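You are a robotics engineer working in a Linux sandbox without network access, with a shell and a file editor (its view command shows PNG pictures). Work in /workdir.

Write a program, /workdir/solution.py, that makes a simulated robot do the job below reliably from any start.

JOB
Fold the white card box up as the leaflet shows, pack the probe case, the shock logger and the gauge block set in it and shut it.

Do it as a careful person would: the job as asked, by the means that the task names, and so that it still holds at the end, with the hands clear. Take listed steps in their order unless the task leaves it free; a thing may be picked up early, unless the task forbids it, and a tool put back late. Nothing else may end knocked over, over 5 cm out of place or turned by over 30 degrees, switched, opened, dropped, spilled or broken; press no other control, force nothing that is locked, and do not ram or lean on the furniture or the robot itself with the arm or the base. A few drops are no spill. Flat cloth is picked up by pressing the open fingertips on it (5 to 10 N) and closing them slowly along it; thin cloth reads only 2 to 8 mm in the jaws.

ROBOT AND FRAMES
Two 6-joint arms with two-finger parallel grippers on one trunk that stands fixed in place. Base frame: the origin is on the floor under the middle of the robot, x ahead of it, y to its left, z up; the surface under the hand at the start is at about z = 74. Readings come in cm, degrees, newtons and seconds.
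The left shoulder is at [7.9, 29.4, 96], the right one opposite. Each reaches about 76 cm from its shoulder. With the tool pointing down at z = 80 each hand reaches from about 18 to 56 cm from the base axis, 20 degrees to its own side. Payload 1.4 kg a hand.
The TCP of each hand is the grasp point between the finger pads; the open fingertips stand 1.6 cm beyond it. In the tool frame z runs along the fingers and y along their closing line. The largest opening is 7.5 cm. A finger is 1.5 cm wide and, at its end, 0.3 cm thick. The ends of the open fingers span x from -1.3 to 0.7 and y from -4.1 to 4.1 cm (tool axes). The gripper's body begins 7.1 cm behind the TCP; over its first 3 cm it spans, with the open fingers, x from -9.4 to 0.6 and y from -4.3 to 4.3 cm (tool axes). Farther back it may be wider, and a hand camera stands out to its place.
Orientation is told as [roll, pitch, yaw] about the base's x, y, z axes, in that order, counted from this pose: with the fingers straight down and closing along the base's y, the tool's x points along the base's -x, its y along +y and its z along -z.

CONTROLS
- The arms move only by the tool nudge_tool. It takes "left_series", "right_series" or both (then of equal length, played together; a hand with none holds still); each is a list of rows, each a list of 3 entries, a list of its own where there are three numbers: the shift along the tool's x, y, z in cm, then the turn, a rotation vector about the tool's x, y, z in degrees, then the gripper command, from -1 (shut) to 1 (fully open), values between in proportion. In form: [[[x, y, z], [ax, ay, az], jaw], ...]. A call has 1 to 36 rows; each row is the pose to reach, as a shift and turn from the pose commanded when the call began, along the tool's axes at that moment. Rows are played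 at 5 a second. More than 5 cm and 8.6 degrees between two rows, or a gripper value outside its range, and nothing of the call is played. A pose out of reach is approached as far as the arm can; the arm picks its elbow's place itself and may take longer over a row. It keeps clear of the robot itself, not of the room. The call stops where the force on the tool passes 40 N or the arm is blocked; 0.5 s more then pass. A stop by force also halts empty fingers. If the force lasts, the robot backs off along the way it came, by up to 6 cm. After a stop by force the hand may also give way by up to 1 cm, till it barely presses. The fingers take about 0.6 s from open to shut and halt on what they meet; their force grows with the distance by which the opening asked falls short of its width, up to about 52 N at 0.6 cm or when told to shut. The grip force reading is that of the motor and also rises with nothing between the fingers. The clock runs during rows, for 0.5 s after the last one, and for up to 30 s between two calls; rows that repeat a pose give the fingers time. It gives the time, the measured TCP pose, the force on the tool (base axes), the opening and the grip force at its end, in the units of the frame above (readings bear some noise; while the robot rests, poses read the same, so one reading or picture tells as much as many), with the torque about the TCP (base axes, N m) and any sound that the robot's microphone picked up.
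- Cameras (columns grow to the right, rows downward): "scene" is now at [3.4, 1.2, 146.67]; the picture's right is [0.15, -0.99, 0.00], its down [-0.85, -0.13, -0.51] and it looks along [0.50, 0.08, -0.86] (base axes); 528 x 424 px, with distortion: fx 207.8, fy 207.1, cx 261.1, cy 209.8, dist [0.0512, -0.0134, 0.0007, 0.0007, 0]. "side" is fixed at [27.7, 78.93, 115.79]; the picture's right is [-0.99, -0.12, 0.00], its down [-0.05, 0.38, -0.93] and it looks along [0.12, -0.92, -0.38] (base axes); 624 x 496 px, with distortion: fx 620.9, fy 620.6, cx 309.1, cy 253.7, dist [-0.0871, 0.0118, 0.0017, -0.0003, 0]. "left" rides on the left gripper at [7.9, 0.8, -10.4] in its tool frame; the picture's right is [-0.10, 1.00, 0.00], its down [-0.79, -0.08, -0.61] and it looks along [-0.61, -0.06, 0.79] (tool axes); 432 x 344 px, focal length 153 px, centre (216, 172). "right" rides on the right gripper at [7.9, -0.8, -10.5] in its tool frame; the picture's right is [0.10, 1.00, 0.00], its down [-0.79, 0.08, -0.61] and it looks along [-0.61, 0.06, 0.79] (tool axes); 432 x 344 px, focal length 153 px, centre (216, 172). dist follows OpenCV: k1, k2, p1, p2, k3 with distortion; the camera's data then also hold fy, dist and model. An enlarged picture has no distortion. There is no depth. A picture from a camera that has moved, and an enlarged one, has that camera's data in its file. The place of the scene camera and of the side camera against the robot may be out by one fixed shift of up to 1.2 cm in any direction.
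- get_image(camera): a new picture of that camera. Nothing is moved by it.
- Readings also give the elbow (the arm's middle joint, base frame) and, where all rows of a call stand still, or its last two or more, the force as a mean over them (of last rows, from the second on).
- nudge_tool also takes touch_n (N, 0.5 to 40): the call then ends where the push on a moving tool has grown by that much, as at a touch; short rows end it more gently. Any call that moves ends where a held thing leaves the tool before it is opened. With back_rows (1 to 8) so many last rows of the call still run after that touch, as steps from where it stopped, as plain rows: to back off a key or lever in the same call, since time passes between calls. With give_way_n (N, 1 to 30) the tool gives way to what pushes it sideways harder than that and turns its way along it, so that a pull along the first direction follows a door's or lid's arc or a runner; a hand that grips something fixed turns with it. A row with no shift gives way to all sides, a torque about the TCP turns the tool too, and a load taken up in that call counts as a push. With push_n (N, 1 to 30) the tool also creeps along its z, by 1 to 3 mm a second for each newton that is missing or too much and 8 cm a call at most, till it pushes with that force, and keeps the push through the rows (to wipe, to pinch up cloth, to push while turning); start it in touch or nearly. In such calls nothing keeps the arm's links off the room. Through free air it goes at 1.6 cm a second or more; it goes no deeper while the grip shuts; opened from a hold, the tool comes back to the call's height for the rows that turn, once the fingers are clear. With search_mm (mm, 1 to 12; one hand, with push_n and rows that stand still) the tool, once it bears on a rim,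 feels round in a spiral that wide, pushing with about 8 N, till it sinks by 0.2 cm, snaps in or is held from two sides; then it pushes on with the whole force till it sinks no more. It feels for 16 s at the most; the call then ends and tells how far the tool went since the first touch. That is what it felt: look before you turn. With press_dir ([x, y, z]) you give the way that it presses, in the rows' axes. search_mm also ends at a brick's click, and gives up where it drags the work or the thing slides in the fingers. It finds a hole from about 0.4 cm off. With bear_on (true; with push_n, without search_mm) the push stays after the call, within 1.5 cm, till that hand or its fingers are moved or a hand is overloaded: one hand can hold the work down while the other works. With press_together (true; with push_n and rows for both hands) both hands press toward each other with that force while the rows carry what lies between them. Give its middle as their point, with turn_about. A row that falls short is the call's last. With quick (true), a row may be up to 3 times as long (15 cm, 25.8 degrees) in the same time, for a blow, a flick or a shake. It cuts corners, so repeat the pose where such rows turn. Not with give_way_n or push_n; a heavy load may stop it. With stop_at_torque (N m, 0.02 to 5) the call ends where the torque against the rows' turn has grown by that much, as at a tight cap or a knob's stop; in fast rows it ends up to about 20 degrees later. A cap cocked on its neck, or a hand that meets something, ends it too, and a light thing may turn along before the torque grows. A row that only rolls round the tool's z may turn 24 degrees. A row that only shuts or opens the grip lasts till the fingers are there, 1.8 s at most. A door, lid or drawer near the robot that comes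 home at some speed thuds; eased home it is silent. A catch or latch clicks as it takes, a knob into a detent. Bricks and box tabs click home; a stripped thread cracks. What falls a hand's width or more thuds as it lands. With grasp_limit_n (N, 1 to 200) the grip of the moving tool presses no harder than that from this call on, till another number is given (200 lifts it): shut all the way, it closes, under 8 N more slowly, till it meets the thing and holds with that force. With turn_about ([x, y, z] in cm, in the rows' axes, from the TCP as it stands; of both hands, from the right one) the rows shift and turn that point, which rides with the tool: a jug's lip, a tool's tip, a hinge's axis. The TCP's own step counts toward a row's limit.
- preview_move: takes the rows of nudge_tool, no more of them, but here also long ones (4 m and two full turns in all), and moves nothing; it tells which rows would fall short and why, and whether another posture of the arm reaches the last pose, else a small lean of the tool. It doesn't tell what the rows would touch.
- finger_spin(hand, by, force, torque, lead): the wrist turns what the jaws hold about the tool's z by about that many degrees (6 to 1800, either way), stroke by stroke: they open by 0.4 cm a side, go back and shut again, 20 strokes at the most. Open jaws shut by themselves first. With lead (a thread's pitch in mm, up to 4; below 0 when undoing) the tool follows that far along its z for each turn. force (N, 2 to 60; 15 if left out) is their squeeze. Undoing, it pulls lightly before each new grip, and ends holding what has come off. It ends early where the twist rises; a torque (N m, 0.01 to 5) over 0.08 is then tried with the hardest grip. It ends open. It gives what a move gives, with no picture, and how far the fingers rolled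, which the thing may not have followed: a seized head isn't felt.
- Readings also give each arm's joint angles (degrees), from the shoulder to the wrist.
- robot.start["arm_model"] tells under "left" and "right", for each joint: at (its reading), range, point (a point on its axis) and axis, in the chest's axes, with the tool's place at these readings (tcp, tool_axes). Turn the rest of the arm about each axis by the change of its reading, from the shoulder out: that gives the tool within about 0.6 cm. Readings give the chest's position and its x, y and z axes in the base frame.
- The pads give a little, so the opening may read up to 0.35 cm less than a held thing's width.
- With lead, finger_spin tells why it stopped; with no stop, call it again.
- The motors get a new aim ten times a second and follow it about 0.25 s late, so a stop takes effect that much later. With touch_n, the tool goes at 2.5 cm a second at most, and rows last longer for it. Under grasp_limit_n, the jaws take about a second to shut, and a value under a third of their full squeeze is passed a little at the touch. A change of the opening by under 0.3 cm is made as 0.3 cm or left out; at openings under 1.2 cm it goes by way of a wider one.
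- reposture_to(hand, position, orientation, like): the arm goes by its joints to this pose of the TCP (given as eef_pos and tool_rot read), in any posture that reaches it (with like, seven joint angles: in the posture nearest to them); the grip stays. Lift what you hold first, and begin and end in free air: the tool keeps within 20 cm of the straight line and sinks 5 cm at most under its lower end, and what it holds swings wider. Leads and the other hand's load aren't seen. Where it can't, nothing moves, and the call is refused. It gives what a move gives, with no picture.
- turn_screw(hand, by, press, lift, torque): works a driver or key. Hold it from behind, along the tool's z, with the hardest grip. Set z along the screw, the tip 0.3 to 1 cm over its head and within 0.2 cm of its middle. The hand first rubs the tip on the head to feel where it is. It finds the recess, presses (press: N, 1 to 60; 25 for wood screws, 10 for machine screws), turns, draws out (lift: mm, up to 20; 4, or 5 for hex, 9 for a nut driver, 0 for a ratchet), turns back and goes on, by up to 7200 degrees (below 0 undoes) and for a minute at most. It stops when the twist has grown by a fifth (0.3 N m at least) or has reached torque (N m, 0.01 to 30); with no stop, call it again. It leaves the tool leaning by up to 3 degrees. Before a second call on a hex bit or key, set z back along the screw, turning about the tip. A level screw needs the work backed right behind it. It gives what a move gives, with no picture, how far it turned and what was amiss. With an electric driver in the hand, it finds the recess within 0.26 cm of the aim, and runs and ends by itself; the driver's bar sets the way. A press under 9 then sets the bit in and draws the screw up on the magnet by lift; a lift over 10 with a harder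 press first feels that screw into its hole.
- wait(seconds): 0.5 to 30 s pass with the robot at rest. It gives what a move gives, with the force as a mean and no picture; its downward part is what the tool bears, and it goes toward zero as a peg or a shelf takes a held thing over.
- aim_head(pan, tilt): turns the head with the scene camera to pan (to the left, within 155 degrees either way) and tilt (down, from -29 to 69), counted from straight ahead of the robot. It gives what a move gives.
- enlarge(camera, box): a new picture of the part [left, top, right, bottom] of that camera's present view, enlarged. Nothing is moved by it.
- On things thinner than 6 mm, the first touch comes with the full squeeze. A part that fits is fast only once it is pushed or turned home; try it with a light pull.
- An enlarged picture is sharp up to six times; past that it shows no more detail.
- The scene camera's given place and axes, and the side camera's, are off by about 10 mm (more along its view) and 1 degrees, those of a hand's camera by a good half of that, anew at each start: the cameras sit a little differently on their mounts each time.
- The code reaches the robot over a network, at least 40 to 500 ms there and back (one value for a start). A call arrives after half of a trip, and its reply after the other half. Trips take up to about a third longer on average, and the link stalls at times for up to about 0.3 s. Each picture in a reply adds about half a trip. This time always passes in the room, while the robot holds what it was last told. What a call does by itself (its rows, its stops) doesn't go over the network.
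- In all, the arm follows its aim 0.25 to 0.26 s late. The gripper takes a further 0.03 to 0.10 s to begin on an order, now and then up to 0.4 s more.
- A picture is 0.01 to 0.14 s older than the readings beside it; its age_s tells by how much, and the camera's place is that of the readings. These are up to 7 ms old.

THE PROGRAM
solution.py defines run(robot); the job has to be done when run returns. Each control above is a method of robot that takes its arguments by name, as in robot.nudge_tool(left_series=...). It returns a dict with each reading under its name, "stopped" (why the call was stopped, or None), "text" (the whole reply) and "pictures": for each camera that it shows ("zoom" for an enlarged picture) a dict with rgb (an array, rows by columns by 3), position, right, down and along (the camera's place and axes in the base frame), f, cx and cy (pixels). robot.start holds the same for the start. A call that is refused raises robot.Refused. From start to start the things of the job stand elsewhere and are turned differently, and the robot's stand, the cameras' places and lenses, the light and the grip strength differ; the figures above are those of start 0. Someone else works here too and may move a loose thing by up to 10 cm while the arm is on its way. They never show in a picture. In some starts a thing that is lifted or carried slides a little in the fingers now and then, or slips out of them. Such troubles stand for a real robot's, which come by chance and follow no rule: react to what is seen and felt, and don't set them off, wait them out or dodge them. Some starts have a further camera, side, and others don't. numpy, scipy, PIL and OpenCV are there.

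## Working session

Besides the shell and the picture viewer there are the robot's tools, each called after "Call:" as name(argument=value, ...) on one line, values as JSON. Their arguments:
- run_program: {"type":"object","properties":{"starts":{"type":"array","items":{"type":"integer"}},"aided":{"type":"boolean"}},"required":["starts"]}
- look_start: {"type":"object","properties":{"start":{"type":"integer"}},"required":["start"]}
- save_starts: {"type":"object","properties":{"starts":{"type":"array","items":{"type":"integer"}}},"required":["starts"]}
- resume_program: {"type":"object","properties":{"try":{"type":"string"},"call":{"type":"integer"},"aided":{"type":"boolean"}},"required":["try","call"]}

Start 0 reads:
t: 0.0
left_eef_pos: [33.64, 20.67, 98.77]
left_tool_rot: [0.2, 0.1, 0.0]
left_wrist_force: [-0.2, -0.5, 0.5]
left_ft_torque: [0.0, -0.01, -0.01]
left_gripper_width: 7.5
left_finger_force: 0.1
left_joint angles: [16.3, 13.7, 0.0, 87.5, 79.0, 90.2, 16.3]
left_elbow: [13.88, 27.71, 121.71]
right_eef_pos: [26.68, -5.59, 95.24]
right_tool_rot: [-0.2, 0.1, 0.0]
right_wrist_force: [-0.8, 0.4, 0.2]
right_ft_torque: [0.01, 0.01, 0.0]
right_gripper_width: 7.5
right_finger_force: 0.1
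right_joint angles: [44.2, 17.5, 0.0, 90.7, 72.0, 90.0, 44.2]
right_elbow: [13.09, -23.11, 121.2]
chest position: [0.02, 0.0, 95.99]
chest axes: [[1.0, -0.0004, 0.0], [0.0004, 1.0, 0.0], [0.0, 0.0, 1.0]]
head pan, tilt: [8.6, 59.5]
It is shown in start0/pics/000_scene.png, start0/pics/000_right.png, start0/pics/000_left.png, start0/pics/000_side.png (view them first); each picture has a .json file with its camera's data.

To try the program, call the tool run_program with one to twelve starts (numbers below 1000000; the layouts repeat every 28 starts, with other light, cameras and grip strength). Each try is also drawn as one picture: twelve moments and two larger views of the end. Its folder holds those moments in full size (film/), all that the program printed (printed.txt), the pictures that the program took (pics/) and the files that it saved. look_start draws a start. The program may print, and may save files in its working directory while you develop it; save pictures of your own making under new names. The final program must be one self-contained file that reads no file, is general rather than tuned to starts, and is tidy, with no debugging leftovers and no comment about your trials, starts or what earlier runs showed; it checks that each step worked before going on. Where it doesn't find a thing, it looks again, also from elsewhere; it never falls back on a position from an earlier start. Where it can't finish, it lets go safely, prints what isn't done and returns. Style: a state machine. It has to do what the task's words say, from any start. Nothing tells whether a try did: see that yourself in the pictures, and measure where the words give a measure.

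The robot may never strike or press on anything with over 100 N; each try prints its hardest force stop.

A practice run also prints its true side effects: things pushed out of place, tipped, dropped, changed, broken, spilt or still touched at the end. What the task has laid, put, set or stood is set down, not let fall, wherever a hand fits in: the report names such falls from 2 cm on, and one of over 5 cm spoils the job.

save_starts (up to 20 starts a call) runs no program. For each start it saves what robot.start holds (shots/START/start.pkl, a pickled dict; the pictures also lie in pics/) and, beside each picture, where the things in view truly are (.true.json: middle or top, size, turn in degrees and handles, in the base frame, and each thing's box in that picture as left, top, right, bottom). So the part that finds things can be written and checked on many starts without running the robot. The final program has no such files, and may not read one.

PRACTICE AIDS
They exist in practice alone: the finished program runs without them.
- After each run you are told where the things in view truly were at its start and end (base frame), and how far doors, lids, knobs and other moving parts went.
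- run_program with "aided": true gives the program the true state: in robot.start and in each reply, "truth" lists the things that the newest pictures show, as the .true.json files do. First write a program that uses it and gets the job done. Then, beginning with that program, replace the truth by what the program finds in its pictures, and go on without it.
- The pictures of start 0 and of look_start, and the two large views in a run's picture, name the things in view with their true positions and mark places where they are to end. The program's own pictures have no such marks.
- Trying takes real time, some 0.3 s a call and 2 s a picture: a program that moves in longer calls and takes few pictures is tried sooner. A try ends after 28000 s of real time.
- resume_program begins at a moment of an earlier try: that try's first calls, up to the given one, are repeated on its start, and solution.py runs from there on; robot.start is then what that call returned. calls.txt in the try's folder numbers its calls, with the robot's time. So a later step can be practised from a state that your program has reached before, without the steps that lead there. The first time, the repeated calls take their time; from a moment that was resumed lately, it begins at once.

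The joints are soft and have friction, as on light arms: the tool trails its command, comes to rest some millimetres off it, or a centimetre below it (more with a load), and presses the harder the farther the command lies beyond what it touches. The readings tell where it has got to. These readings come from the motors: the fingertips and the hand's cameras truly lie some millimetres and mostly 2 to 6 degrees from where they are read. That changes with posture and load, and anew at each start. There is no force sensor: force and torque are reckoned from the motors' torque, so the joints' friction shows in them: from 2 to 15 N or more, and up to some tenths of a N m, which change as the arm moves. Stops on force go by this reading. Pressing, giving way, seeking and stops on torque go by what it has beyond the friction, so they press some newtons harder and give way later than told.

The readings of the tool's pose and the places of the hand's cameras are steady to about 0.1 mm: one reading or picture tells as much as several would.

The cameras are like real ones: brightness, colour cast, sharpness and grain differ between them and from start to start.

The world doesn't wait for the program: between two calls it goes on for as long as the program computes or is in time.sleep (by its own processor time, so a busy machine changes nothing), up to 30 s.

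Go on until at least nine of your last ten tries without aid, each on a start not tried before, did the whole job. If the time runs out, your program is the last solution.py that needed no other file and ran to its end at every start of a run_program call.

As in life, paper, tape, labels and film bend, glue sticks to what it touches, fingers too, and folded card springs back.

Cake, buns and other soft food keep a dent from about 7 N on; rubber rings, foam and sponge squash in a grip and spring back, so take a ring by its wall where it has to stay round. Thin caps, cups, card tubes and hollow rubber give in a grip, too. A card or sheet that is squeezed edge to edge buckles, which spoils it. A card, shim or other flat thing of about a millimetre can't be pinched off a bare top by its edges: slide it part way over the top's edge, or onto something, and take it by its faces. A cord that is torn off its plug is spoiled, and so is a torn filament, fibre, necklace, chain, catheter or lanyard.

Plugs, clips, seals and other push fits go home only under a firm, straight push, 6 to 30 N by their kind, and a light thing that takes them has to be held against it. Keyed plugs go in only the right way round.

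```bash
cd /workdir; ls -laR . | head -50; cat start0/pics/*.json; nproc; free -g; python3 -V
```

```text
.:
total 16
drwxr-xr-x  4 agent agent 4096 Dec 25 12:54 .
drwxr-xr-x 22 root  root  4096 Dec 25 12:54 ..
drwxr-xr-x  2 agent agent 4096 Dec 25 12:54 pics
drwxr-xr-x  3 agent agent 4096 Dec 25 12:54 start0

./pics:
total 8
drwxr-xr-x 2 agent agent 4096 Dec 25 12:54 .
drwxr-xr-x 4 agent agent 4096 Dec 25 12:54 ..

./start0:
total 12
drwxr-xr-x 3 agent agent 4096 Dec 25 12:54 .
drwxr-xr-x 4 agent agent 4096 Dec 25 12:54 ..
drwxr-xr-x 2 agent agent 4096 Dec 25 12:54 pics

./start0/pics:
total 1204
drwxr-xr-x 2 agent agent   4096 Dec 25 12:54 .
drwxr-xr-x 3 agent agent   4096 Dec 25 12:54 ..
-rw-r--r-- 1 agent agent    196 Jan  1  1970 000_left.json
-rw-r--r-- 1 agent agent 252511 Jan  1  1970 000_left.png
-rw-r--r-- 1 agent agent    197 Jan  1  1970 000_right.json
-rw-r--r-- 1 agent agent 201770 Jan  1  1970 000_right.png
-rw-r--r-- 1 agent agent    270 Jan  1  1970 000_scene.json
-rw-r--r-- 1 agent agent 346567 Jan  1  1970 000_scene.png
-rw-r--r-- 1 agent agent    275 Jan  1  1970 000_side.json
-rw-r--r-- 1 agent agent 400124 Jan  1  1970 000_side.png
{"position": [25.86, 21.53, 109.18], "right": [0.0981, 0.9952, 0.004], "down": [0.7878, -0.0801, 0.6107], "along": [0.6081, -0.0567, -0.7919], "f": 152.6, "cx": 216.0, "cy": 172.0, "age_s": 0.039}{"position": [18.84, -6.29, 105.71], "right": [-0.0973, 0.9952, -0.0017], "down": [0.7875, 0.0781, 0.6114], "along": [0.6085, 0.0582, -0.7914], "f": 152.6, "cx": 216.0, "cy": 172.0, "age_s": 0.022}{"position": [3.4, 1.2, 146.67], "right": [0.1484, -0.9889, 0.0], "down": [-0.8523, -0.1279, -0.5072], "along": [0.5015, 0.0752, -0.8619], "f": 207.8, "cx": 261.1, "cy": 209.8, "fy": 207.1, "dist": [0.0512, -0.0134, 0.0007, 0.0007, 0],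 "model": "radial", "age_s": 0.031}{"position": [27.7, 78.93, 115.79], "right": [-0.9922, -0.1246, 0.0], "down": [-0.0471, 0.3753, -0.9257], "along": [0.1154, -0.9185, -0.3783], "f": 620.9, "cx": 309.1, "cy": 253.7, "fy": 620.6, "dist": [-0.0871, 0.0118, 0.0017, -0.0003, 0], "model": "radial", "age_s": 0.084}2
               total        used        free      shared  buff/cache   available
Mem:               3           0           3           0           0           3
Swap:              0           0           0
Python 3.13.15
```

View /workdir/start0/pics/000_scene.png

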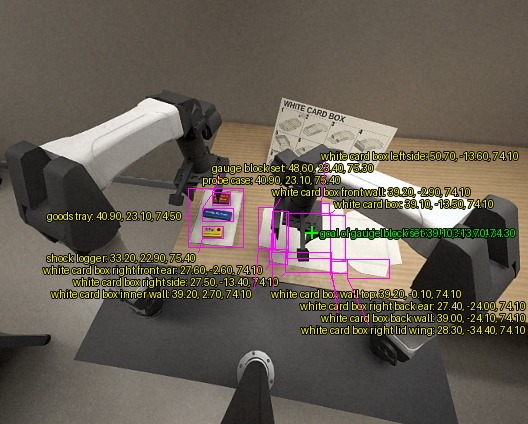

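View /workdir/start0/pics/000_right.png

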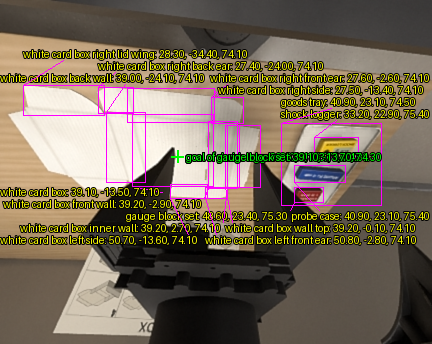

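View /workdir/start0/pics/000_left.png

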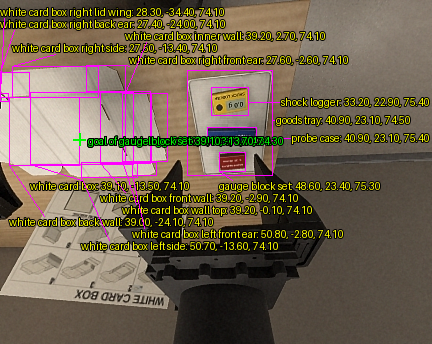

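View /workdir/start0/pics/000_side.png

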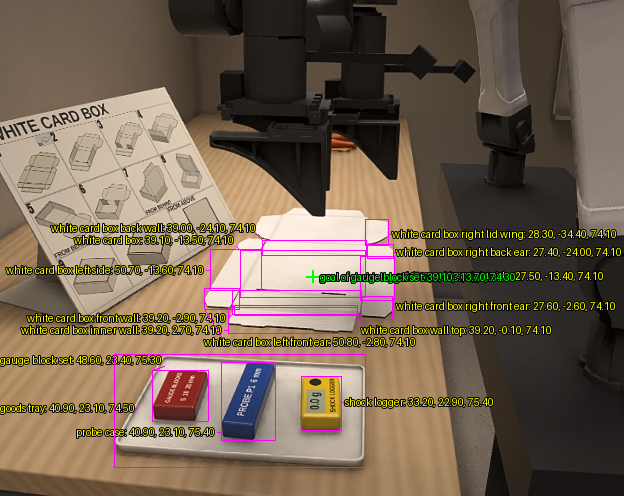

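Call:
save_starts(starts=[0,1,2,3,4,5,6,7,8,9,10,11,12,13,14,15,16,17,18,19])

```text
shots/0: start.pkl, pics/000_scene.true.json, pics/000_right.true.json, pics/000_left.true.json, pics/000_side.true.json
shots/1: start.pkl, pics/000_scene.true.json, pics/000_right.true.json, pics/000_left.true.json, pics/000_side.true.json
shots/2: start.pkl, pics/000_scene.true.json, pics/000_right.true.json, pics/000_left.true.json, pics/000_side.true.json
shots/3: start.pkl, pics/000_scene.true.json, pics/000_right.true.json, pics/000_left.true.json, pics/000_side.true.json
shots/4: start.pkl, pics/000_scene.true.json, pics/000_right.true.json, pics/000_left.true.json, pics/000_side.true.json
shots/5: start.pkl, pics/000_scene.true.json, pics/000_right.true.json, pics/000_left.true.json, pics/000_side.true.json
shots/6: start.pkl, pics/000_scene.true.json, pics/000_right.true.json, pics/000_left.true.json, pics/000_side.true.json
shots/7: start.pkl, pics/000_scene.true.json, pics/000_right.true.json, pics/000_left.true.json, pics/000_side.true.json
shots/8: start.pkl, pics/000_scene.true.json, pics/000_right.true.json, pics/000_left.true.json, pics/000_side.true.json
shots/9: start.pkl, pics/000_scene.true.json, pics/000_right.true.json, pics/000_left.true.json, pics/000_side.true.json
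shots/10: start.pkl, pics/000_scene.true.json, pics/000_right.true.json, pics/000_left.true.json, pics/000_side.true.json
shots/11: start.pkl, pics/000_scene.true.json, pics/000_right.true.json, pics/000_left.true.json, pics/000_side.true.json
shots/12: start.pkl, pics/000_scene.true.json, pics/000_right.true.json, pics/000_left.true.json, pics/000_side.true.json
shots/13: start.pkl, pics/000_scene.true.json, pics/000_right.true.json, pics/000_left.true.json, pics/000_side.true.json
shots/14: start.pkl, pics/000_scene.true.json, pics/000_right.true.json, pics/000_left.true.json, pics/000_side.true.json
shots/15: start.pkl, pics/000_scene.true.json, pics/000_right.true.json, pics/000_left.true.json, pics/000_side.true.json
shots/16: start.pkl, pics/000_scene.true.json, pics/000_right.true.json, pics/000_left.true.json, pics/000_side.true.json
shots/17: start.pkl, pics/000_scene.true.json, pics/000_right.true.json, pics/000_left.true.json, pics/000_side.true.json
shots/18: start.pkl, pics/000_scene.true.json, pics/000_right.true.json, pics/000_left.true.json, pics/000_side.true.json
shots/19: start.pkl, pics/000_scene.true.json, pics/000_right.true.json, pics/000_left.true.json, pics/000_side.true.json
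```

Call:
save_starts(starts=[20,21,22,23,24,25,26,27])

```text
shots/20: start.pkl, pics/000_scene.true.json, pics/000_right.true.json, pics/000_left.true.json, pics/000_side.true.json
shots/21: start.pkl, pics/000_scene.true.json, pics/000_right.true.json, pics/000_left.true.json, pics/000_side.true.json
shots/22: start.pkl, pics/000_scene.true.json, pics/000_right.true.json, pics/000_left.true.json, pics/000_side.true.json
shots/23: start.pkl, pics/000_scene.true.json, pics/000_right.true.json, pics/000_left.true.json, pics/000_side.true.json
shots/24: start.pkl, pics/000_scene.true.json, pics/000_right.true.json, pics/000_left.true.json, pics/000_side.true.json
shots/25: start.pkl, pics/000_scene.true.json, pics/000_right.true.json, pics/000_left.true.json, pics/000_side.true.json
shots/26: start.pkl, pics/000_scene.true.json, pics/000_right.true.json, pics/000_left.true.json, pics/000_side.true.json
shots/27: start.pkl, pics/000_scene.true.json, pics/000_right.true.json, pics/000_left.true.json, pics/000_side.true.json
```

```bash
cd /workdir; ls -la shots/0 shots/0/pics; cat shots/0/pics/000_scene.true.json; python3 -c "
import pickle
s=pickle.load(open('shots/0/start.pkl','rb'))
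for k,v in s.items():
    if k=='pictures':
        for c,p in v.items(): print(c,{a:(b if a!='rgb' else b.shape) for a,b in p.items()})
    else: print(k,':',v)
"; pip list 2>/dev/null
```

```text
shots/0:
total 2452
drwxr-xr-x  3 agent agent    4096 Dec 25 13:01 .
drwxr-xr-x 30 agent agent    4096 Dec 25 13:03 ..
drwxr-xr-x  2 agent agent    4096 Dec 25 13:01 pics
-rw-r--r--  1 agent agent 2497076 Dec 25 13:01 start.pkl

shots/0/pics:
total 1156
drwxr-xr-x 2 agent agent   4096 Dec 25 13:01 .
drwxr-xr-x 3 agent agent   4096 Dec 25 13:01 ..
-rw-r--r-- 1 agent agent    196 Jan  1  1970 000_left.json
-rw-r--r-- 1 agent agent 236849 Jan  1  1970 000_left.png
-rw-r--r-- 1 agent agent   3210 Jan  1  1970 000_left.true.json
-rw-r--r-- 1 agent agent    197 Jan  1  1970 000_right.json
-rw-r--r-- 1 agent agent 177370 Jan  1  1970 000_right.png
-rw-r--r-- 1 agent agent   3233 Jan  1  1970 000_right.true.json
-rw-r--r-- 1 agent agent    270 Jan  1  1970 000_scene.json
-rw-r--r-- 1 agent agent 339481 Jan  1  1970 000_scene.png
-rw-r--r-- 1 agent agent   3210 Jan  1  1970 000_scene.true.json
-rw-r--r-- 1 agent agent    275 Jan  1  1970 000_side.json
-rw-r--r-- 1 agent agent 382657 Jan  1  1970 000_side.png
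-rw-r--r-- 1 agent agent   3239 Jan  1  1970 000_side.true.json
{"time_s": 0.0, "things": [{"name": "white card box", "centre": [39.1, -13.5, 74.1], "size": [18.3, 16.3, 0.3], "yaw": 180.0, "tilt": 0, "foot_top_z": [74.0, 74.3], "box": [286, 213, 330, 258]}, {"name": "probe case", "centre": [40.9, 23.1, 75.4], "size": [11.5, 3.4, 2.0], "yaw": -91.0, "tilt": 0, "foot_top_z": [74.4, 76.4], "box": [202, 208, 233, 221]}, {"name": "white card box inside", "top": [39.1, -13.7, 74.3], "size": [15.6, 12.6], "yaw": 180.0}, {"name": "shock logger", "centre": [33.2, 22.9, 75.4], "size": [7.5, 4.2, 2.0], "yaw": -84.0, "tilt": 0, "foot_top_z": [74.4, 76.4], "box": [202, 226, 223, 238]}, {"name": "gauge block set", "centre": [48.6, 23.4, 75.3], "size": [7.0, 4.6, 1.9], "yaw": -86.0, "tilt": 0, "foot_top_z": [74.4, 76.3], "box": [212, 192, 230, 205]}, {"name": "white card box right front ear", "centre": [27.6, -2.6, 74.1], "handles": [[28.0, -0.4, 74.1]], "moves": "turns", "axis": [1.0, -0.01, 0.0], "pivot": [27.5, -5.6, 74.1], "now": -0.0, "shut_open": [90.0, 0.0], "box": [269, 249, 287, 264]}, {"name": "white card box right side", "centre": [27.5, -13.4, 74.1], "moves": "turns", "axis": [0.01, 1.0, 0.0], "pivot": [30.0, -13.4, 74.1], "now": 0.0, "shut_open": [90.0, 0.0], "box": [285, 252, 331, 272]}, {"name": "white card box front wall", "centre": [39.2, -2.9, 74.1], "moves": "turns", "axis": [1.0, -0.01, 0.0], "pivot": [39.2, -5.3, 74.1], "now": -0.0, "shut_open": [90.0, 0.0], "box": [272, 211, 288, 252]}, {"name": "white card box wall top", "centre": [39.2, -0.1, 74.1], "moves": "turns", "axis": [1.0, -0.01, 0.0], "pivot": [39.2, -0.4, 74.1], "now": -0.0, "shut_open": [90.0, 0.0], "box": [271, 233, 275, 248]}, {"name": "goods tray", "centre": [40.9, 23.1, 74.5], "size": [17.0, 25.0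, 1.0], "yaw": -88.0, "tilt": 0, "foot_top_z": [74.0, 75.0], "box": [188, 188, 243, 247]}, {"name": "white card box inner wall", "centre": [39.2, 2.7, 74.1], "handles": [[39.3, 4.3, 74.1]], "moves": "turns", "axis": [1.0, -0.01, 0.0], "pivot": [39.2, 0.3, 74.1], "now": 0.0, "shut_open": [90.0, 0.0], "box": [258, 207, 273, 248]}, {"name": "white card box right back ear", "centre": [27.4, -24.0, 74.1], "handles": [[27.8, -26.1, 74.1]], "moves": "turns", "axis": [-1.0, 0.01, 0.0], "pivot": [27.4, -21.2, 74.1], "now": 0.0, "shut_open": [90.0, 0.0], "box": [330, 259, 347, 273]}, {"name": "white card box back wall", "centre": [39.0, -24.1, 74.1], "moves": "turns", "axis": [-1.0, 0.01, 0.0], "pivot": [39.0, -21.6, 74.1], "now": -0.0, "shut_open": [90.0, 0.0], "box": [330, 215, 345, 261]}, {"name": "white card box left front ear", "centre": [50.8, -2.8, 74.1], "handles": [[49.8, -0.6, 74.1]], "moves": "turns", "axis": [1.0, -0.01, 0.0], "pivot": [50.8, -5.8, 74.1], "now": -0.0, "shut_open": [90.0, 0.0]}, {"name": "white card box left side", "centre": [50.7, -13.6, 74.1], "moves": "turns", "axis": [-0.01, -1.0, 0.0], "pivot": [48.3, -13.6, 74.1], "now": 0.0, "shut_open": [90.0, 0.0], "box": [321, 203, 329, 215]}, {"name": "white card box right lid wing", "centre": [28.3, -34.4, 74.1], "handles": [[26.9, -35.6, 74.1]], "moves": "turns", "axis": [0.01, 1.0, 0.0], "pivot": [30.2, -34.1, 74.1], "now": 0.0, "shut_open": [90.0, 0.0], "box": [347, 259, 389, 278]}]}stopped : None
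text : t: 0.0
left_eef_pos: [33.64, 20.67, 98.77]
left_tool_rot: [0.2, 0.1, 0.0]
left_wrist_force: [-0.2, -0.5, 0.5]
left_ft_torque: [0.0, -0.01, -0.01]
left_gripper_width: 7.5
left_finger_force: 0.1
left_joint angles: [16.3, 13.7, 0.0, 87.5, 79.0, 90.2, 16.3]
left_elbow: [13.88, 27.71, 121.71]
right_eef_pos: [26.68, -5.59, 95.24]
right_tool_rot: [-0.2, 0.1, 0.0]
right_wrist_force: [-0.8, 0.4, 0.2]
right_ft_torque: [0.01, 0.01, 0.0]
right_gripper_width: 7.5
right_finger_force: 0.1
right_joint angles: [44.2, 17.5, 0.0, 90.7, 72.0, 90.0, 44.2]
right_elbow: [13.09, -23.11, 121.2]
chest position: [0.02, 0.0, 95.99]
chest axes: [[1.0, -0.0004, 0.0], [0.0004, 1.0, 0.0], [0.0, 0.0, 1.0]]
head pan, tilt: [8.6, 59.5]
t : 0.0
left_eef_pos : [33.64, 20.67, 98.77]
left_tool_rot : [0.2, 0.1, 0.0]
left_wrist_force : [-0.2, -0.5, 0.5]
left_ft_torque : [0.0, -0.01, -0.01]
left_gripper_width : 7.5
left_finger_force : 0.1
left_joint angles : [16.3, 13.7, 0.0, 87.5, 79.0, 90.2, 16.3]
left_elbow : [13.88, 27.71, 121.71]
right_eef_pos : [26.68, -5.59, 95.24]
right_tool_rot : [-0.2, 0.1, 0.0]
right_wrist_force : [-0.8, 0.4, 0.2]
right_ft_torque : [0.01, 0.01, 0.0]
right_gripper_width : 7.5
right_finger_force : 0.1
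right_joint angles : [44.2, 17.5, 0.0, 90.7, 72.0, 90.0, 44.2]
right_elbow : [13.09, -23.11, 121.2]
chest position : [0.02, 0.0, 95.99]
chest axes : [[1.0, -0.0004, 0.0], [0.0004, 1.0, 0.0], [0.0, 0.0, 1.0]]
head pan, tilt : [8.6, 59.5]
scene {'position': array([  3.4 ,   1.2 , 146.67]), 'right': array([ 0.1484, -0.9889,  0.    ]), 'down': array([-0.8523, -0.1279, -0.5072]), 'along': array([ 0.5015,  0.0752, -0.8619]), 'f': 207.8, 'cx': 261.1, 'cy': 209.8, 'fy': 207.1, 'dist': array([ 0.0512, -0.0134,  0.0007,  0.0007,  0.    ]), 'model': 'radial', 'age_s': 0.031, 'rgb': (424, 528, 3)}
right {'position': array([ 18.84,  -6.29, 105.71]), 'right': array([-0.0973,  0.9952, -0.0017]), 'down': array([0.7875, 0.0781, 0.6114]), 'along': array([ 0.6085,  0.0582, -0.7914]), 'f': 152.6, 'cx': 216.0, 'cy': 172.0, 'age_s': 0.022, 'rgb': (344, 432, 3)}
left {'position': array([ 25.86,  21.53, 109.18]), 'right': array([0.0981, 0.9952, 0.004 ]), 'down': array([ 0.7878, -0.0801,  0.6107]), 'along': array([ 0.6081, -0.0567, -0.7919]), 'f': 152.6, 'cx': 216.0, 'cy': 172.0, 'age_s': 0.039, 'rgb': (344, 432, 3)}
side {'position': array([ 27.7 ,  78.93, 115.79]), 'right': array([-0.9922, -0.1246,  0.    ]), 'down': array([-0.0471,  0.3753, -0.9257]), 'along': array([ 0.1154, -0.9185, -0.3783]), 'f': 620.9, 'cx': 309.1, 'cy': 253.7, 'fy': 620.6, 'dist': array([-0.0871,  0.0118,  0.0017, -0.0003,  0.    ]), 'model': 'radial', 'age_s': 0.084, 'rgb': (496, 624, 3)}
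arm_model : {'left': {'at': [16.27, 13.65, 0.0, 87.5, 79.02, 90.15, 16.27], 'range': [[-148.0, 173.0], [-88.0, 118.0], [0.0, 0.0], [2.0, 175.0], [-88.0, 88.0], [2.0, 178.0], [-118.0, 118.0]], 'point': [[6.0, 30.0, -4.09], [7.92, 29.44, 0.0], [7.92, 29.44, 0.0], [13.9, 27.69, 25.65], [38.09, 20.63, 26.8], [41.86, 19.54, 19.39], [38.06, 20.65, 15.87]], 'axis': [[0.0, 0.0, -1.0], [0.2801, 0.96, 0.0], [0.0, 0.0, 0.0], [0.2801, 0.96, 0.0], [0.2801, 0.96, 0.0], [0.96, -0.2801, -0.0028], [0.002, -0.0033, 1.0]], 'slides': [False, False, False, False, False, False, False], 'tcp': [33.64, 20.7, 2.78], 'tool_axes': [[-1.0, -0.0001, 0.002], [-0.0001, 1.0, 0.0034], [-0.002, 0.0033, -1.0]]}, 'right': {'at': [44.24, 17.47, 0.0, 90.68, 72.02, 90.05, 44.2], 'range': [[-148.0, 173.0], [-88.0, 118.0], [0.0, 0.0], [2.0, 175.0], [-88.0, 88.0], [2.0, 178.0], [-118.0, 118.0]], 'point': [[6.0, -30.0, -4.09], [7.43, -28.6, 0.0], [7.43, -28.6, 0.0], [13.11, -23.07, 25.18], [31.13, -5.53, 23.25], [33.94, -2.79, 15.84], [31.11, -5.55, 12.32]], 'axis': [[0.0, 0.0, 1.0], [-0.6977, 0.7164, 0.0], [0.0, 0.0, 0.0], [-0.6977, 0.7164, 0.0], [-0.6977, 0.7164, 0.0], [-0.7164, -0.6977, 0.003], [-0.0016, -0.0026, -1.0]], 'slides': [False, False, False, False, False, False, False], 'tcp': [26.69, -5.59, -0.77], 'tool_axes': [[-1.0, -0.0007, 0.0016], [-0.0007, 1.0, -0.0026], [-0.0016, -0.0026, -1.0]]}}
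```

```bash
cd /workdir; python3 -c "
import cv2, numpy as np, scipy, PIL
print(cv2.__version__, np.__version__, scipy.__version__)
ims=[cv2.imread(f'shots/{i}/pics/000_scene.png') for i in range(28)]
print(set(i.shape for i in ims))
ims=[cv2.resize(i,(528,424)) for i in ims]
for k in range(0,28,12):
    g=ims[k:k+12]
    g=[cv2.putText(a.copy(),str(k+j),(5,25),0,0.8,(0,255,255),2)[:330,60:470] if False else cv2.putText(a[60:330,80:450].copy(),str(k+j),(5,25),0,0.8,(0,255,255),2) for j,a in enumerate(g)]
    while len(g)<12: g.append(np.zeros_like(g[0]))
    cv2.imwrite(f'/tmp/m{k}.png',np.vstack([np.hstack(g[r*4:r*4+4]) for r in range(3)]))
"
python3 - <<'E'
import json,glob,pickle
for i in range(28):
    T={}
    for f in glob.glob(f'/workdir/shots/{i}/pics/*.true.json'):
        for t in json.load(open(f))['things']: T[t['name']]=t
    s=pickle.load(open(f'/workdir/shots/{i}/start.pkl','rb'))
    print(i,list(s['pictures']), s['chest position'])
    for n,t in T.items():
        if 'size' in t and 'inside' not in n: print('   ',n,t.get('centre',t.get('top')),t['size'],t['yaw'])
E
```

```text
4.12.0 2.3.5 1.16.1
{(424, 528, 3)}
0 ['scene', 'right', 'left', 'side'] [0.02, 0.0, 95.99]
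    white card box [39.1, -13.5, 74.1] [18.3, 16.3, 0.3] 180.0
    probe case [40.9, 23.1, 75.4] [11.5, 3.4, 2.0] -91.0
    shock logger [33.2, 22.9, 75.4] [7.5, 4.2, 2.0] -84.0
    gauge block set [48.6, 23.4, 75.3] [7.0, 4.6, 1.9] -86.0
    goods tray [40.9, 23.1, 74.5] [17.0, 25.0, 1.0] -88.0
1 ['scene', 'right', 'left', 'side'] [0.0, 0.0, 95.99]
    white card box [37.6, -16.6, 74.1] [18.3, 16.3, 0.3] -175.0
    probe case [47.9, 18.3, 75.4] [11.5, 3.4, 2.0] 76.0
    shock logger [55.5, 16.9, 75.4] [7.5, 4.2, 2.0] 83.0
    gauge block set [40.4, 19.8, 75.3] [7.0, 4.6, 1.9] 81.0
2 ['scene', 'right', 'left', 'side'] [-0.01, -0.0, 96.0]
    white card box [42.7, -17.7, 74.1] [18.3, 16.3, 0.3] 163.0
    probe case [36.5, 15.1, 75.4] [11.5, 3.4, 2.0] 69.0
    shock logger [43.8, 12.6, 75.4] [7.5, 4.2, 2.0] 76.0
    gauge block set [29.2, 17.5, 75.3] [7.0, 4.6, 1.9] 74.0
    goods tray [36.5, 15.1, 74.5] [17.0, 25.0, 1.0] 72.0
3 ['scene', 'right', 'left', 'side'] [-0.0, -0.02, 95.99]
    white card box [41.3, -16.2, 74.1] [18.3, 16.3, 0.3] -169.0
    probe case [37.7, 18.4, 75.4] [11.5, 3.4, 2.0] 67.0
    shock logger [44.9, 15.7, 75.4] [7.5, 4.2, 2.0] 74.0
    gauge block set [30.5, 21.1, 75.3] [7.0, 4.6, 1.9] 72.0
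    goods tray [37.7, 18.4, 74.5] [17.0, 25.0, 1.0] 70.0
4 ['scene', 'right', 'left', 'side'] [-0.0, -0.01, 96.0]
    white card box [32.8, -4.0, 74.1] [18.3, 16.3, 0.3] 159.0
    probe case [41.6, 24.8, 75.4] [11.5, 3.4, 2.0] 79.0
    shock logger [49.2, 23.6, 75.4] [7.5, 4.2, 2.0] 86.0
    gauge block set [34.0, 25.9, 75.3] [7.0, 4.6, 1.9] 84.0
    goods tray [41.6, 24.8, 74.5] [17.0, 25.0, 1.0] 82.0
5 ['scene', 'right', 'left', 'side'] [-0.0, -0.0, 95.99]
    white card box [44.9, -15.8, 74.1] [18.3, 16.3, 0.3] 158.0
    probe case [44.0, 16.9, 75.4] [11.5, 3.4, 2.0] -86.0
    shock logger [36.3, 16.0, 75.4] [7.5, 4.2, 2.0] -79.0
    gauge block set [51.6, 17.9, 75.3] [7.0, 4.6, 1.9] -81.0
    goods tray [44.0, 16.9, 74.5] [17.0, 25.0, 1.0] -83.0
6 ['scene', 'right', 'left', 'side'] [-0.01, -0.0, 96.01]
    white card box [34.4, -15.3, 74.1] [18.3, 16.3, 0.3] -176.0
    probe case [45.5, 13.0, 75.4] [11.5, 3.4, 2.0] -92.0
    shock logger [37.8, 12.8, 75.4] [7.5, 4.2, 2.0] -85.0
    gauge block set [53.2, 13.1, 75.3] [7.0, 4.6, 1.9] -87.0
7 ['scene', 'right', 'left', 'side'] [-0.0, -0.02, 96.02]
    white card box [46.7, -5.0, 74.2] [18.3, 16.3, 0.3] -165.0
    probe case [43.4, 26.8, 75.4] [11.5, 3.4, 2.0] -86.0
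    shock logger [35.8, 25.8, 75.4] [7.5, 4.2, 2.0] -79.0
    gauge block set [51.1, 27.8, 75.3] [7.0, 4.6, 1.9] -81.0
    goods tray [43.4, 26.8, 74.5] [17.0, 25.0, 1.0] -83.0
8 ['scene', 'right', 'left', 'side'] [0.0, -0.01, 96.01]
    white card box [50.6, -22.5, 74.1] [18.3, 16.3, 0.3] 169.0
    probe case [48.4, 9.7, 75.4] [11.5, 3.4, 2.0] 98.0
    shock logger [55.9, 11.2, 75.4] [7.5, 4.2, 2.0] 105.0
    gauge block set [40.8, 8.3, 75.3] [7.0, 4.6, 1.9] 103.0
9 ['scene', 'right', 'left', 'side'] [-0.01, -0.01, 95.99]
    white card box [41.5, -11.7, 74.1] [18.3, 16.3, 0.3] 163.0
    probe case [36.8, 23.8, 75.4] [11.5, 3.4, 2.0] -79.0
    shock logger [29.3, 21.9, 75.4] [7.5, 4.2, 2.0] -72.0
    gauge block set [44.2, 25.7, 75.3] [7.0, 4.6, 1.9] -74.0
    goods tray [36.8, 23.8, 74.5] [17.0, 25.0, 1.0] -76.0
10 ['scene', 'right', 'left', 'side'] [-0.0, -0.0, 95.99]
    white card box [41.6, -13.3, 74.1] [18.3, 16.3, 0.3] -167.0
    probe case [42.3, 24.2, 75.4] [11.5, 3.4, 2.0] -93.0
    shock logger [34.6, 24.2, 75.4] [7.5, 4.2, 2.0] -86.0
    gauge block set [50.0, 24.2, 75.3] [7.0, 4.6, 1.9] -88.0
    goods tray [42.3, 24.2, 74.5] [17.0, 25.0, 1.0] -90.0
11 ['scene', 'right', 'left', 'side'] [0.01, 0.01, 96.0]
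    white card box [36.8, -19.6, 74.1] [18.3, 16.3, 0.3] -170.0
    probe case [46.9, 12.1, 75.4] [11.5, 3.4, 2.0] 95.0
    shock logger [54.6, 13.1, 75.4] [7.5, 4.2, 2.0] 102.0
    gauge block set [39.3, 11.0, 75.3] [7.0, 4.6, 1.9] 100.0
12 ['scene', 'right', 'left', 'side'] [-0.01, -0.02, 95.98]
    white card box [39.9, -6.8, 74.1] [18.3, 16.3, 0.3] 165.0
    probe case [47.3, 26.3, 75.4] [11.5, 3.4, 2.0] 174.0
    shock logger [47.7, 34.0, 75.4] [7.5, 4.2, 2.0] -179.0
    gauge block set [47.0, 18.6, 75.3] [7.0, 4.6, 1.9] 179.0
13 ['scene', 'right', 'left', 'side'] [-0.01, -0.0, 96.01]
    white card box [40.3, -15.3, 74.1] [18.3, 16.3, 0.3] -169.0
    probe case [37.5, 17.8, 75.4] [11.5, 3.4, 2.0] -98.0
    shock logger [29.8, 18.5, 75.4] [7.5, 4.2, 2.0] -91.0
    gauge block set [45.1, 17.2, 75.3] [7.0, 4.6, 1.9] -93.0
    goods tray [37.5, 17.8, 74.5] [17.0, 25.0, 1.0] -95.0
14 ['scene', 'right', 'left', 'side'] [-0.01, -0.01, 96.0]
    white card box [38.5, -20.0, 74.1] [18.3, 16.3, 0.3] -165.0
    probe case [46.0, 12.6, 75.4] [11.5, 3.4, 2.0] 82.0
    shock logger [53.6, 11.9, 75.4] [7.5, 4.2, 2.0] 89.0
    gauge block set [38.3, 13.3, 75.3] [7.0, 4.6, 1.9] 87.0
15 ['scene', 'right', 'left', 'side'] [-0.0, -0.02, 96.01]
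    white card box [42.9, -13.9, 74.1] [18.3, 16.3, 0.3] 169.0
    probe case [54.1, 21.4, 75.4] [11.5, 3.4, 2.0] 84.0
    shock logger [61.8, 21.0, 75.4] [7.5, 4.2, 2.0] 91.0
    gauge block set [46.4, 21.8, 75.3] [7.0, 4.6, 1.9] 89.0
    goods tray [54.1, 21.4, 74.5] [17.0, 25.0, 1.0] 87.0
16 ['scene', 'right', 'left', 'side'] [0.01, 0.01, 96.02]
    white card box [32.5, -22.8, 74.1] [18.3, 16.3, 0.3] -174.0
    probe case [31.3, 12.7, 75.4] [11.5, 3.4, 2.0] -97.0
    shock logger [23.6, 13.2, 75.4] [7.5, 4.2, 2.0] -90.0
    gauge block set [39.0, 12.2, 75.3] [7.0, 4.6, 1.9] -92.0
    goods tray [31.3, 12.7, 74.5] [17.0, 25.0, 1.0] -94.0
17 ['scene', 'right', 'left', 'side'] [-0.02, -0.01, 95.99]
    white card box [43.5, -19.4, 74.1] [18.3, 16.3, 0.3] 169.0
    probe case [40.0, 10.8, 75.4] [11.5, 3.4, 2.0] -84.0
    shock logger [32.4, 9.6, 75.4] [7.5, 4.2, 2.0] -77.0
    gauge block set [47.6, 12.0, 75.3] [7.0, 4.6, 1.9] -79.0
    goods tray [40.0, 10.8, 74.5] [17.0, 25.0, 1.0] -81.0
18 ['scene', 'right', 'left', 'side'] [-0.0, 0.0, 95.99]
    white card box [41.5, -14.2, 74.1] [18.3, 16.3, 0.3] -150.0
    probe case [47.4, 23.0, 75.4] [11.5, 3.4, 2.0] -100.0
    shock logger [39.8, 23.9, 75.4] [7.5, 4.2, 2.0] -93.0
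    gauge block set [55.1, 22.0, 75.3] [7.0, 4.6, 1.9] -95.0
19 ['scene', 'right', 'left', 'side'] [-0.0, 0.0, 96.01]
    white card box [34.5, -22.2, 74.1] [18.3, 16.3, 0.3] -162.0
    probe case [36.3, 11.8, 75.4] [11.5, 3.4, 2.0] 94.0
    shock logger [43.9, 12.8, 75.4] [7.5, 4.2, 2.0] 101.0
    gauge block set [28.7, 10.9, 75.3] [7.0, 4.6, 1.9] 99.0
    goods tray [36.3, 11.8, 74.5] [17.0, 25.0, 1.0] 97.0
20 ['scene', 'right', 'left', 'side'] [0.0, 0.0, 96.01]
    white card box [40.9, -15.5, 74.1] [18.3, 16.3, 0.3] -170.0
    probe case [40.7, 18.8, 75.4] [11.5, 3.4, 2.0] -89.0
    shock logger [33.0, 18.3, 75.4] [7.5, 4.2, 2.0] -82.0
    gauge block set [48.4, 19.4, 75.3] [7.0, 4.6, 1.9] -84.0
    goods tray [40.7, 18.8, 74.5] [17.0, 25.0, 1.0] -86.0
21 ['scene', 'right', 'left', 'side'] [-0.02, 0.0, 96.0]
    white card box [37.4, -18.6, 74.1] [18.3, 16.3, 0.3] 149.0
    probe case [34.2, 13.3, 75.4] [11.5, 3.4, 2.0] -84.0
    shock logger [26.6, 12.2, 75.4] [7.5, 4.2, 2.0] -77.0
    gauge block set [41.8, 14.5, 75.3] [7.0, 4.6, 1.9] -79.0
    goods tray [34.2, 13.3, 74.5] [17.0, 25.0, 1.0] -81.0
22 ['scene', 'right', 'left', 'side'] [-0.0, 0.0, 96.0]
    white card box [38.8, -15.6, 74.1] [18.3, 16.3, 0.3] 148.0
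    probe case [39.3, 13.1, 75.4] [11.5, 3.4, 2.0] 96.0
    shock logger [47.0, 14.3, 75.4] [7.5, 4.2, 2.0] 103.0
    gauge block set [31.7, 11.9, 75.3] [7.0, 4.6, 1.9] 101.0
    goods tray [39.3, 13.1, 74.5] [17.0, 25.0, 1.0] 99.0
23 ['scene', 'right', 'left', 'side'] [-0.02, -0.0, 95.99]
    white card box [46.5, -13.2, 74.1] [18.3, 16.3, 0.3] 150.0
    probe case [46.3, 16.3, 75.4] [11.5, 3.4, 2.0] 106.0
    shock logger [53.5, 18.8, 75.4] [7.5, 4.2, 2.0] 113.0
    gauge block set [39.0, 13.7, 75.3] [7.0, 4.6, 1.9] 111.0
24 ['scene', 'right', 'left', 'side'] [0.01, -0.02, 96.02]
    white card box [35.8, -12.7, 74.1] [18.3, 16.3, 0.3] 156.0
    probe case [34.5, 20.5, 75.4] [11.5, 3.4, 2.0] -80.0
    shock logger [27.0, 18.8, 75.4] [7.5, 4.2, 2.0] -73.0
    gauge block set [42.0, 22.3, 75.3] [7.0, 4.6, 1.9] -75.0
    goods tray [34.5, 20.5, 74.5] [17.0, 25.0, 1.0] -77.0
25 ['scene', 'right', 'left', 'side'] [0.0, -0.0, 96.02]
    white card box [43.3, -5.2, 74.1] [18.3, 16.3, 0.3] 161.0
    probe case [39.4, 27.9, 75.4] [11.5, 3.4, 2.0] -118.0
    shock logger [32.4, 31.1, 75.4] [7.5, 4.2, 2.0] -111.0
    gauge block set [46.4, 24.6, 75.3] [7.0, 4.6, 1.9] -113.0
    goods tray [39.4, 27.9, 74.5] [17.0, 25.0, 1.0] -115.0
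26 ['scene', 'right', 'left', 'side'] [0.0, -0.0, 96.01]
    white card box [48.6, -9.6, 74.1] [18.3, 16.3, 0.3] -167.0
    probe case [45.9, 22.5, 75.4] [11.5, 3.4, 2.0] -178.0
    shock logger [45.3, 30.2, 75.4] [7.5, 4.2, 2.0] -171.0
    gauge block set [46.6, 14.8, 75.3] [7.0, 4.6, 1.9] -173.0
    goods tray [45.9, 22.5, 74.5] [17.0, 25.0, 1.0] -175.0
27 ['scene', 'right', 'left', 'side'] [-0.01, 0.01, 96.01]
    white card box [37.6, -15.8, 74.1] [18.3, 16.3, 0.3] 142.0
    probe case [49.1, 17.9, 75.4] [11.5, 3.4, 2.0] -1.0
    shock logger [49.3, 10.2, 75.4] [7.5, 4.2, 2.0] 6.0
    gauge block set [48.9, 25.6, 75.3] [7.0, 4.6, 1.9] 4.0
```

View /tmp/m0.png

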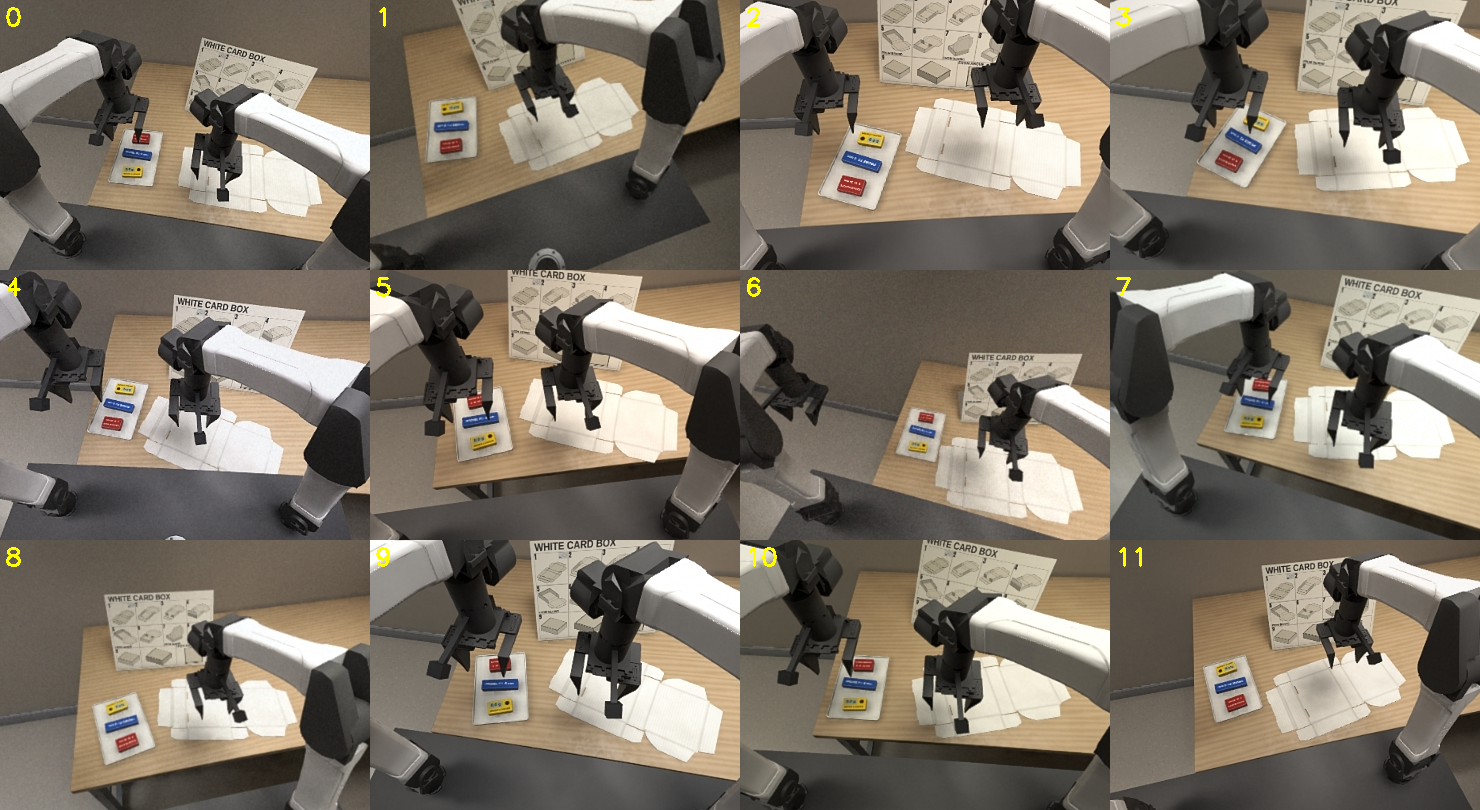

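```bash
cd /workdir; cat > solution.py <<'E'
import numpy as np, json, cv2
def run(robot):
    s=robot.start
    print([k for k in s])
    print([m for m in dir(robot) if not m.startswith('_')])
    r=robot.reposture_to(hand='right',position=[22,-45,100],orientation=[0,0,-30])
    print(r['text'])
    r=robot.reposture_to(hand='left',position=[22,45,100],orientation=[0,0,30])
    print(r['text'])
    r=robot.get_image(camera='scene')
    print(r['text'])
    print(json.dumps(r['truth']))
    for b in ([270,90,410,200],[270,90,340,146],[335,100,405,156],[270,130,340,186],[325,140,395,196],[245,185,405,295],[250,195,330,280],[320,195,400,285]):
        r=robot.enlarge(camera='scene',box=b)
        print(r['text'])
        print({k:(v if k!='rgb' else v.shape) for k,v in r['pictures']['zoom'].items()})
    r=robot.enlarge(camera='side',box=[0,80,260,320])
    r=robot.enlarge(camera='side',box=[190,190,410,350])
    r=robot.nudge_tool(right_series=[[[0,0,0],[0,0,0],1]])
    print(r['text'], list(r['pictures']))
E
```

```text
(no output)
```

Call:
run_program(starts=[0], aided=true)

```text
start 0: the program ran to its end; ended at 10 s after 14 calls; force stops 0; side effects: none; picture: runs/003_start0/film.png
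truly, at the start (base frame, cm): white card box middle [39.1, -13.5, 74.1], turned 180.0 degrees; probe case middle [40.9, 23.1, 75.4], turned -91.0 degrees; white card box inside top [39.1, -13.7, 74.3], turned 180.0 degrees; shock logger middle [33.2, 22.9, 75.4], turned -84.0 degrees; gauge block set middle [48.6, 23.4, 75.3], turned -86.0 degrees; white card box right front ear middle [27.6, -2.6, 74.1], turned to -0.0 degrees (shut 90.0, open 0.0); white card box right side middle [27.5, -13.4, 74.1], turned to 0.0 degrees (shut 90.0, open 0.0); white card box front wall middle [39.2, -2.9, 74.1], turned to -0.0 degrees (shut 90.0, open 0.0); white card box wall top middle [39.2, -0.1, 74.1], turned to -0.0 degrees (shut 90.0, open 0.0); goods tray middle [40.9, 23.1, 74.5], turned -88.0 degrees; white card box inner wall middle [39.2, 2.7, 74.1], turned to 0.0 degrees (shut 90.0, open 0.0); white card box right back ear middle [27.4, -24.0, 74.1], turned to 0.0 degrees (shut 90.0, open 0.0); white card box back wall middle [39.0, -24.1, 74.1], turned to -0.0 degrees (shut 90.0, open 0.0); white card box left front ear middle [50.8, -2.8, 74.1], turned to -0.0 degrees (shut 90.0, open 0.0); white card box left side middle [50.7, -13.6, 74.1], turned to 0.0 degrees (shut 90.0, open 0.0); white card box right lid wing middle [28.3, -34.4, 74.1], turned to 0.0 degrees (shut 90.0, open 0.0)
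truly, at the end (base frame, cm): white card box middle [39.1, -13.5, 74.1], turned 180.0 degrees; probe case middle [40.9, 23.1, 75.4], turned -91.0 degrees; white card box inside top [39.1, -13.7, 74.3], turned 180.0 degrees; shock logger middle [33.2, 22.9, 75.4], turned -84.0 degrees; gauge block set middle [48.6, 23.4, 75.3], turned -86.0 degrees; white card box right lid wing middle [28.3, -34.4, 74.1], turned to 0.0 degrees (shut 90.0, open 0.0); white card box lid flap middle [38.9, -43.9, 74.1], turned to 0.0 degrees (shut 90.0, open 0.0); white card box lid middle [38.9, -34.2, 74.1], turned to 0.0 degrees (shut 90.0, open 0.0); white card box right back ear middle [27.4, -24.0, 74.1], turned to 0.0 degrees (shut 90.0, open 0.0); white card box back wall middle [39.0, -24.1, 74.1], turned to -0.0 degrees (shut 90.0, open 0.0); goods tray middle [40.9, 23.1, 74.5], turned -88.0 degrees; white card box left lid wing middle [49.5, -34.6, 74.1], turned to 0.0 degrees (shut 90.0, open 0.0); white card box right side middle [27.5, -13.4, 74.1], turned to 0.0 degrees (shut 90.0, open 0.0); white card box left back ear middle [50.6, -24.2, 74.1], turned to 0.0 degrees (shut 90.0, open 0.0)
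truly, parts that move: white card box right front ear turns from 90 (shut) to 0 (open) degrees: -0 at the start, -0 to -0 on the way, -0 at the end; white card box right side turns from 90 (shut) to 0 (open) degrees: 0 at the start, 0 to 0 on the way, 0 at the end; white card box front wall turns from 90 (shut) to 0 (open) degrees: -0 at the start, -0 to -0 on the way, -0 at the end; white card box wall top turns from 90 (shut) to 0 (open) degrees: -0 at the start, -0 to -0 on the way, -0 at the end; white card box inner wall turns from 90 (shut) to 0 (open) degrees: 0 at the start, 0 to 0 on the way, 0 at the end; white card box right back ear turns from 90 (shut) to 0 (open) degrees: 0 at the start, 0 to 0 on the way, 0 at the end; white card box back wall turns from 90 (shut) to 0 (open) degrees: -0 at the start, -0 to -0 on the way, -0 at the end; white card box left front ear turns from 90 (shut) to 0 (open) degrees: -0 at the start, -0 to -0 on the way, -0 at the end
 -0.5072]), 'along': array([ 0.5015,  0.0754, -0.8619]), 'f': 1591.8, 'cx': -552.2, 'cy': 829.2, 'age_s': 0.025, 'rgb': (425, 528, 3)}
7.61 times; it has an f, cx and cy of its own
{'position': array([  3.4 ,   1.2 , 146.67]), 'right': array([ 0.1488, -0.9889,  0.    ]), 'down': array([-0.8523, -0.1282, -0.5072]), 'along': array([ 0.5015,  0.0754, -0.8619]), 'f': 1581.3, 'cx': -67.5, 'cy': 605.1, 'age_s': 0.043, 'rgb': (425, 528, 3)}
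7.63 times; it has an f, cx and cy of its own
{'position': array([  3.4 ,   1.2 , 146.67]), 'right': array([ 0.1488, -0.9889,  0.    ]), 'down': array([-0.8523, -0.1282, -0.5072]), 'along': array([ 0.5015,  0.0754, -0.8619]), 'f': 1585.0, 'cx': -477.9, 'cy': 529.2, 'age_s': 0.041, 'rgb': (425, 528, 3)}
3.37 times; it has an f, cx and cy of its own
{'position': array([  3.4 ,   1.2 , 146.67]), 'right': array([ 0.1488, -0.9889,  0.    ]), 'down': array([-0.8523, -0.1282, -0.5072]), 'along': array([ 0.5015,  0.0754, -0.8619]), 'f': 699.4, 'cx': 54.2, 'cy': 111.7, 'age_s': 0.042, 'rgb': (425, 528, 3)}
5.01 times; it has an f, cx and cy of its own
{'position': array([  3.4 ,   1.2 , 146.67]), 'right': array([ 0.1488, -0.9889,  0.    ]), 'down': array([-0.8523, -0.1282, -0.5072]), 'along': array([ 0.5015,  0.0754, -0.8619]), 'f': 1041.4, 'cx': 120.2, 'cy': 74.4, 'age_s': 0.043, 'rgb': (425, 528, 3)}
4.76 times; it has an f, cx and cy of its own
{'position': array([  3.4 ,   1.2 , 146.67]), 'right': array([ 0.1488, -0.9889,  0.    ]), 'down': array([-0.8523, -0.1282, -0.5072]), 'along': array([ 0.5015,  0.0754, -0.8619]), 'f': 988.1, 'cx': -197.9, 'cy': 70.2, 'age_s': 0.041, 'rgb': (425, 528, 3)}
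t: 9.9
left_eef_pos: [22.06, 45.18, 99.93]
left_tool_rot: [0.5, -0.1, 30.1]
left_wrist_force: [1.7, -0.2, 1.0]
left_mean force: [0.83, 0.3, 0.15]
left_ft_torque: [0.01, 0.01, -0.01]
left_gripper_width: 7.5
left_finger_force: 0.0
left_joint angles: [-40.9, -1.8, 0.0, 102.0, 79.7, 90.4, -10.8]
left_elbow: [6.9, 30.81, 122.4]
right_eef_pos: [22.03, -45.11, 99.97]
right_tool_rot: [-0.5, -0.2, -30.0]
right_wrist_force: [0.6, -0.7, 0.0]
right_mean force: [0.13, -0.5, -0.06]
right_ft_torque: [-0.04, 0.03, 0.02]
right_gripper_width: 7.5
right_finger_force: 0.1
right_joint angles: [-40.8, -2.1, 0.0, 102.1, 79.7, 90.4, -10.8]
right_elbow: [6.81, -30.7, 122.4]
right joints allow a turn about the tool's z of: [140.0, -110.0]
chest position: [0.02, 0.0, 95.99]
chest axes: [[1.0, 0.0, 0.0], [0.0, 1.0, 0.0], [0.0, 0.0, 1.0]]
head pan, tilt: [8.6, 59.5] []
```

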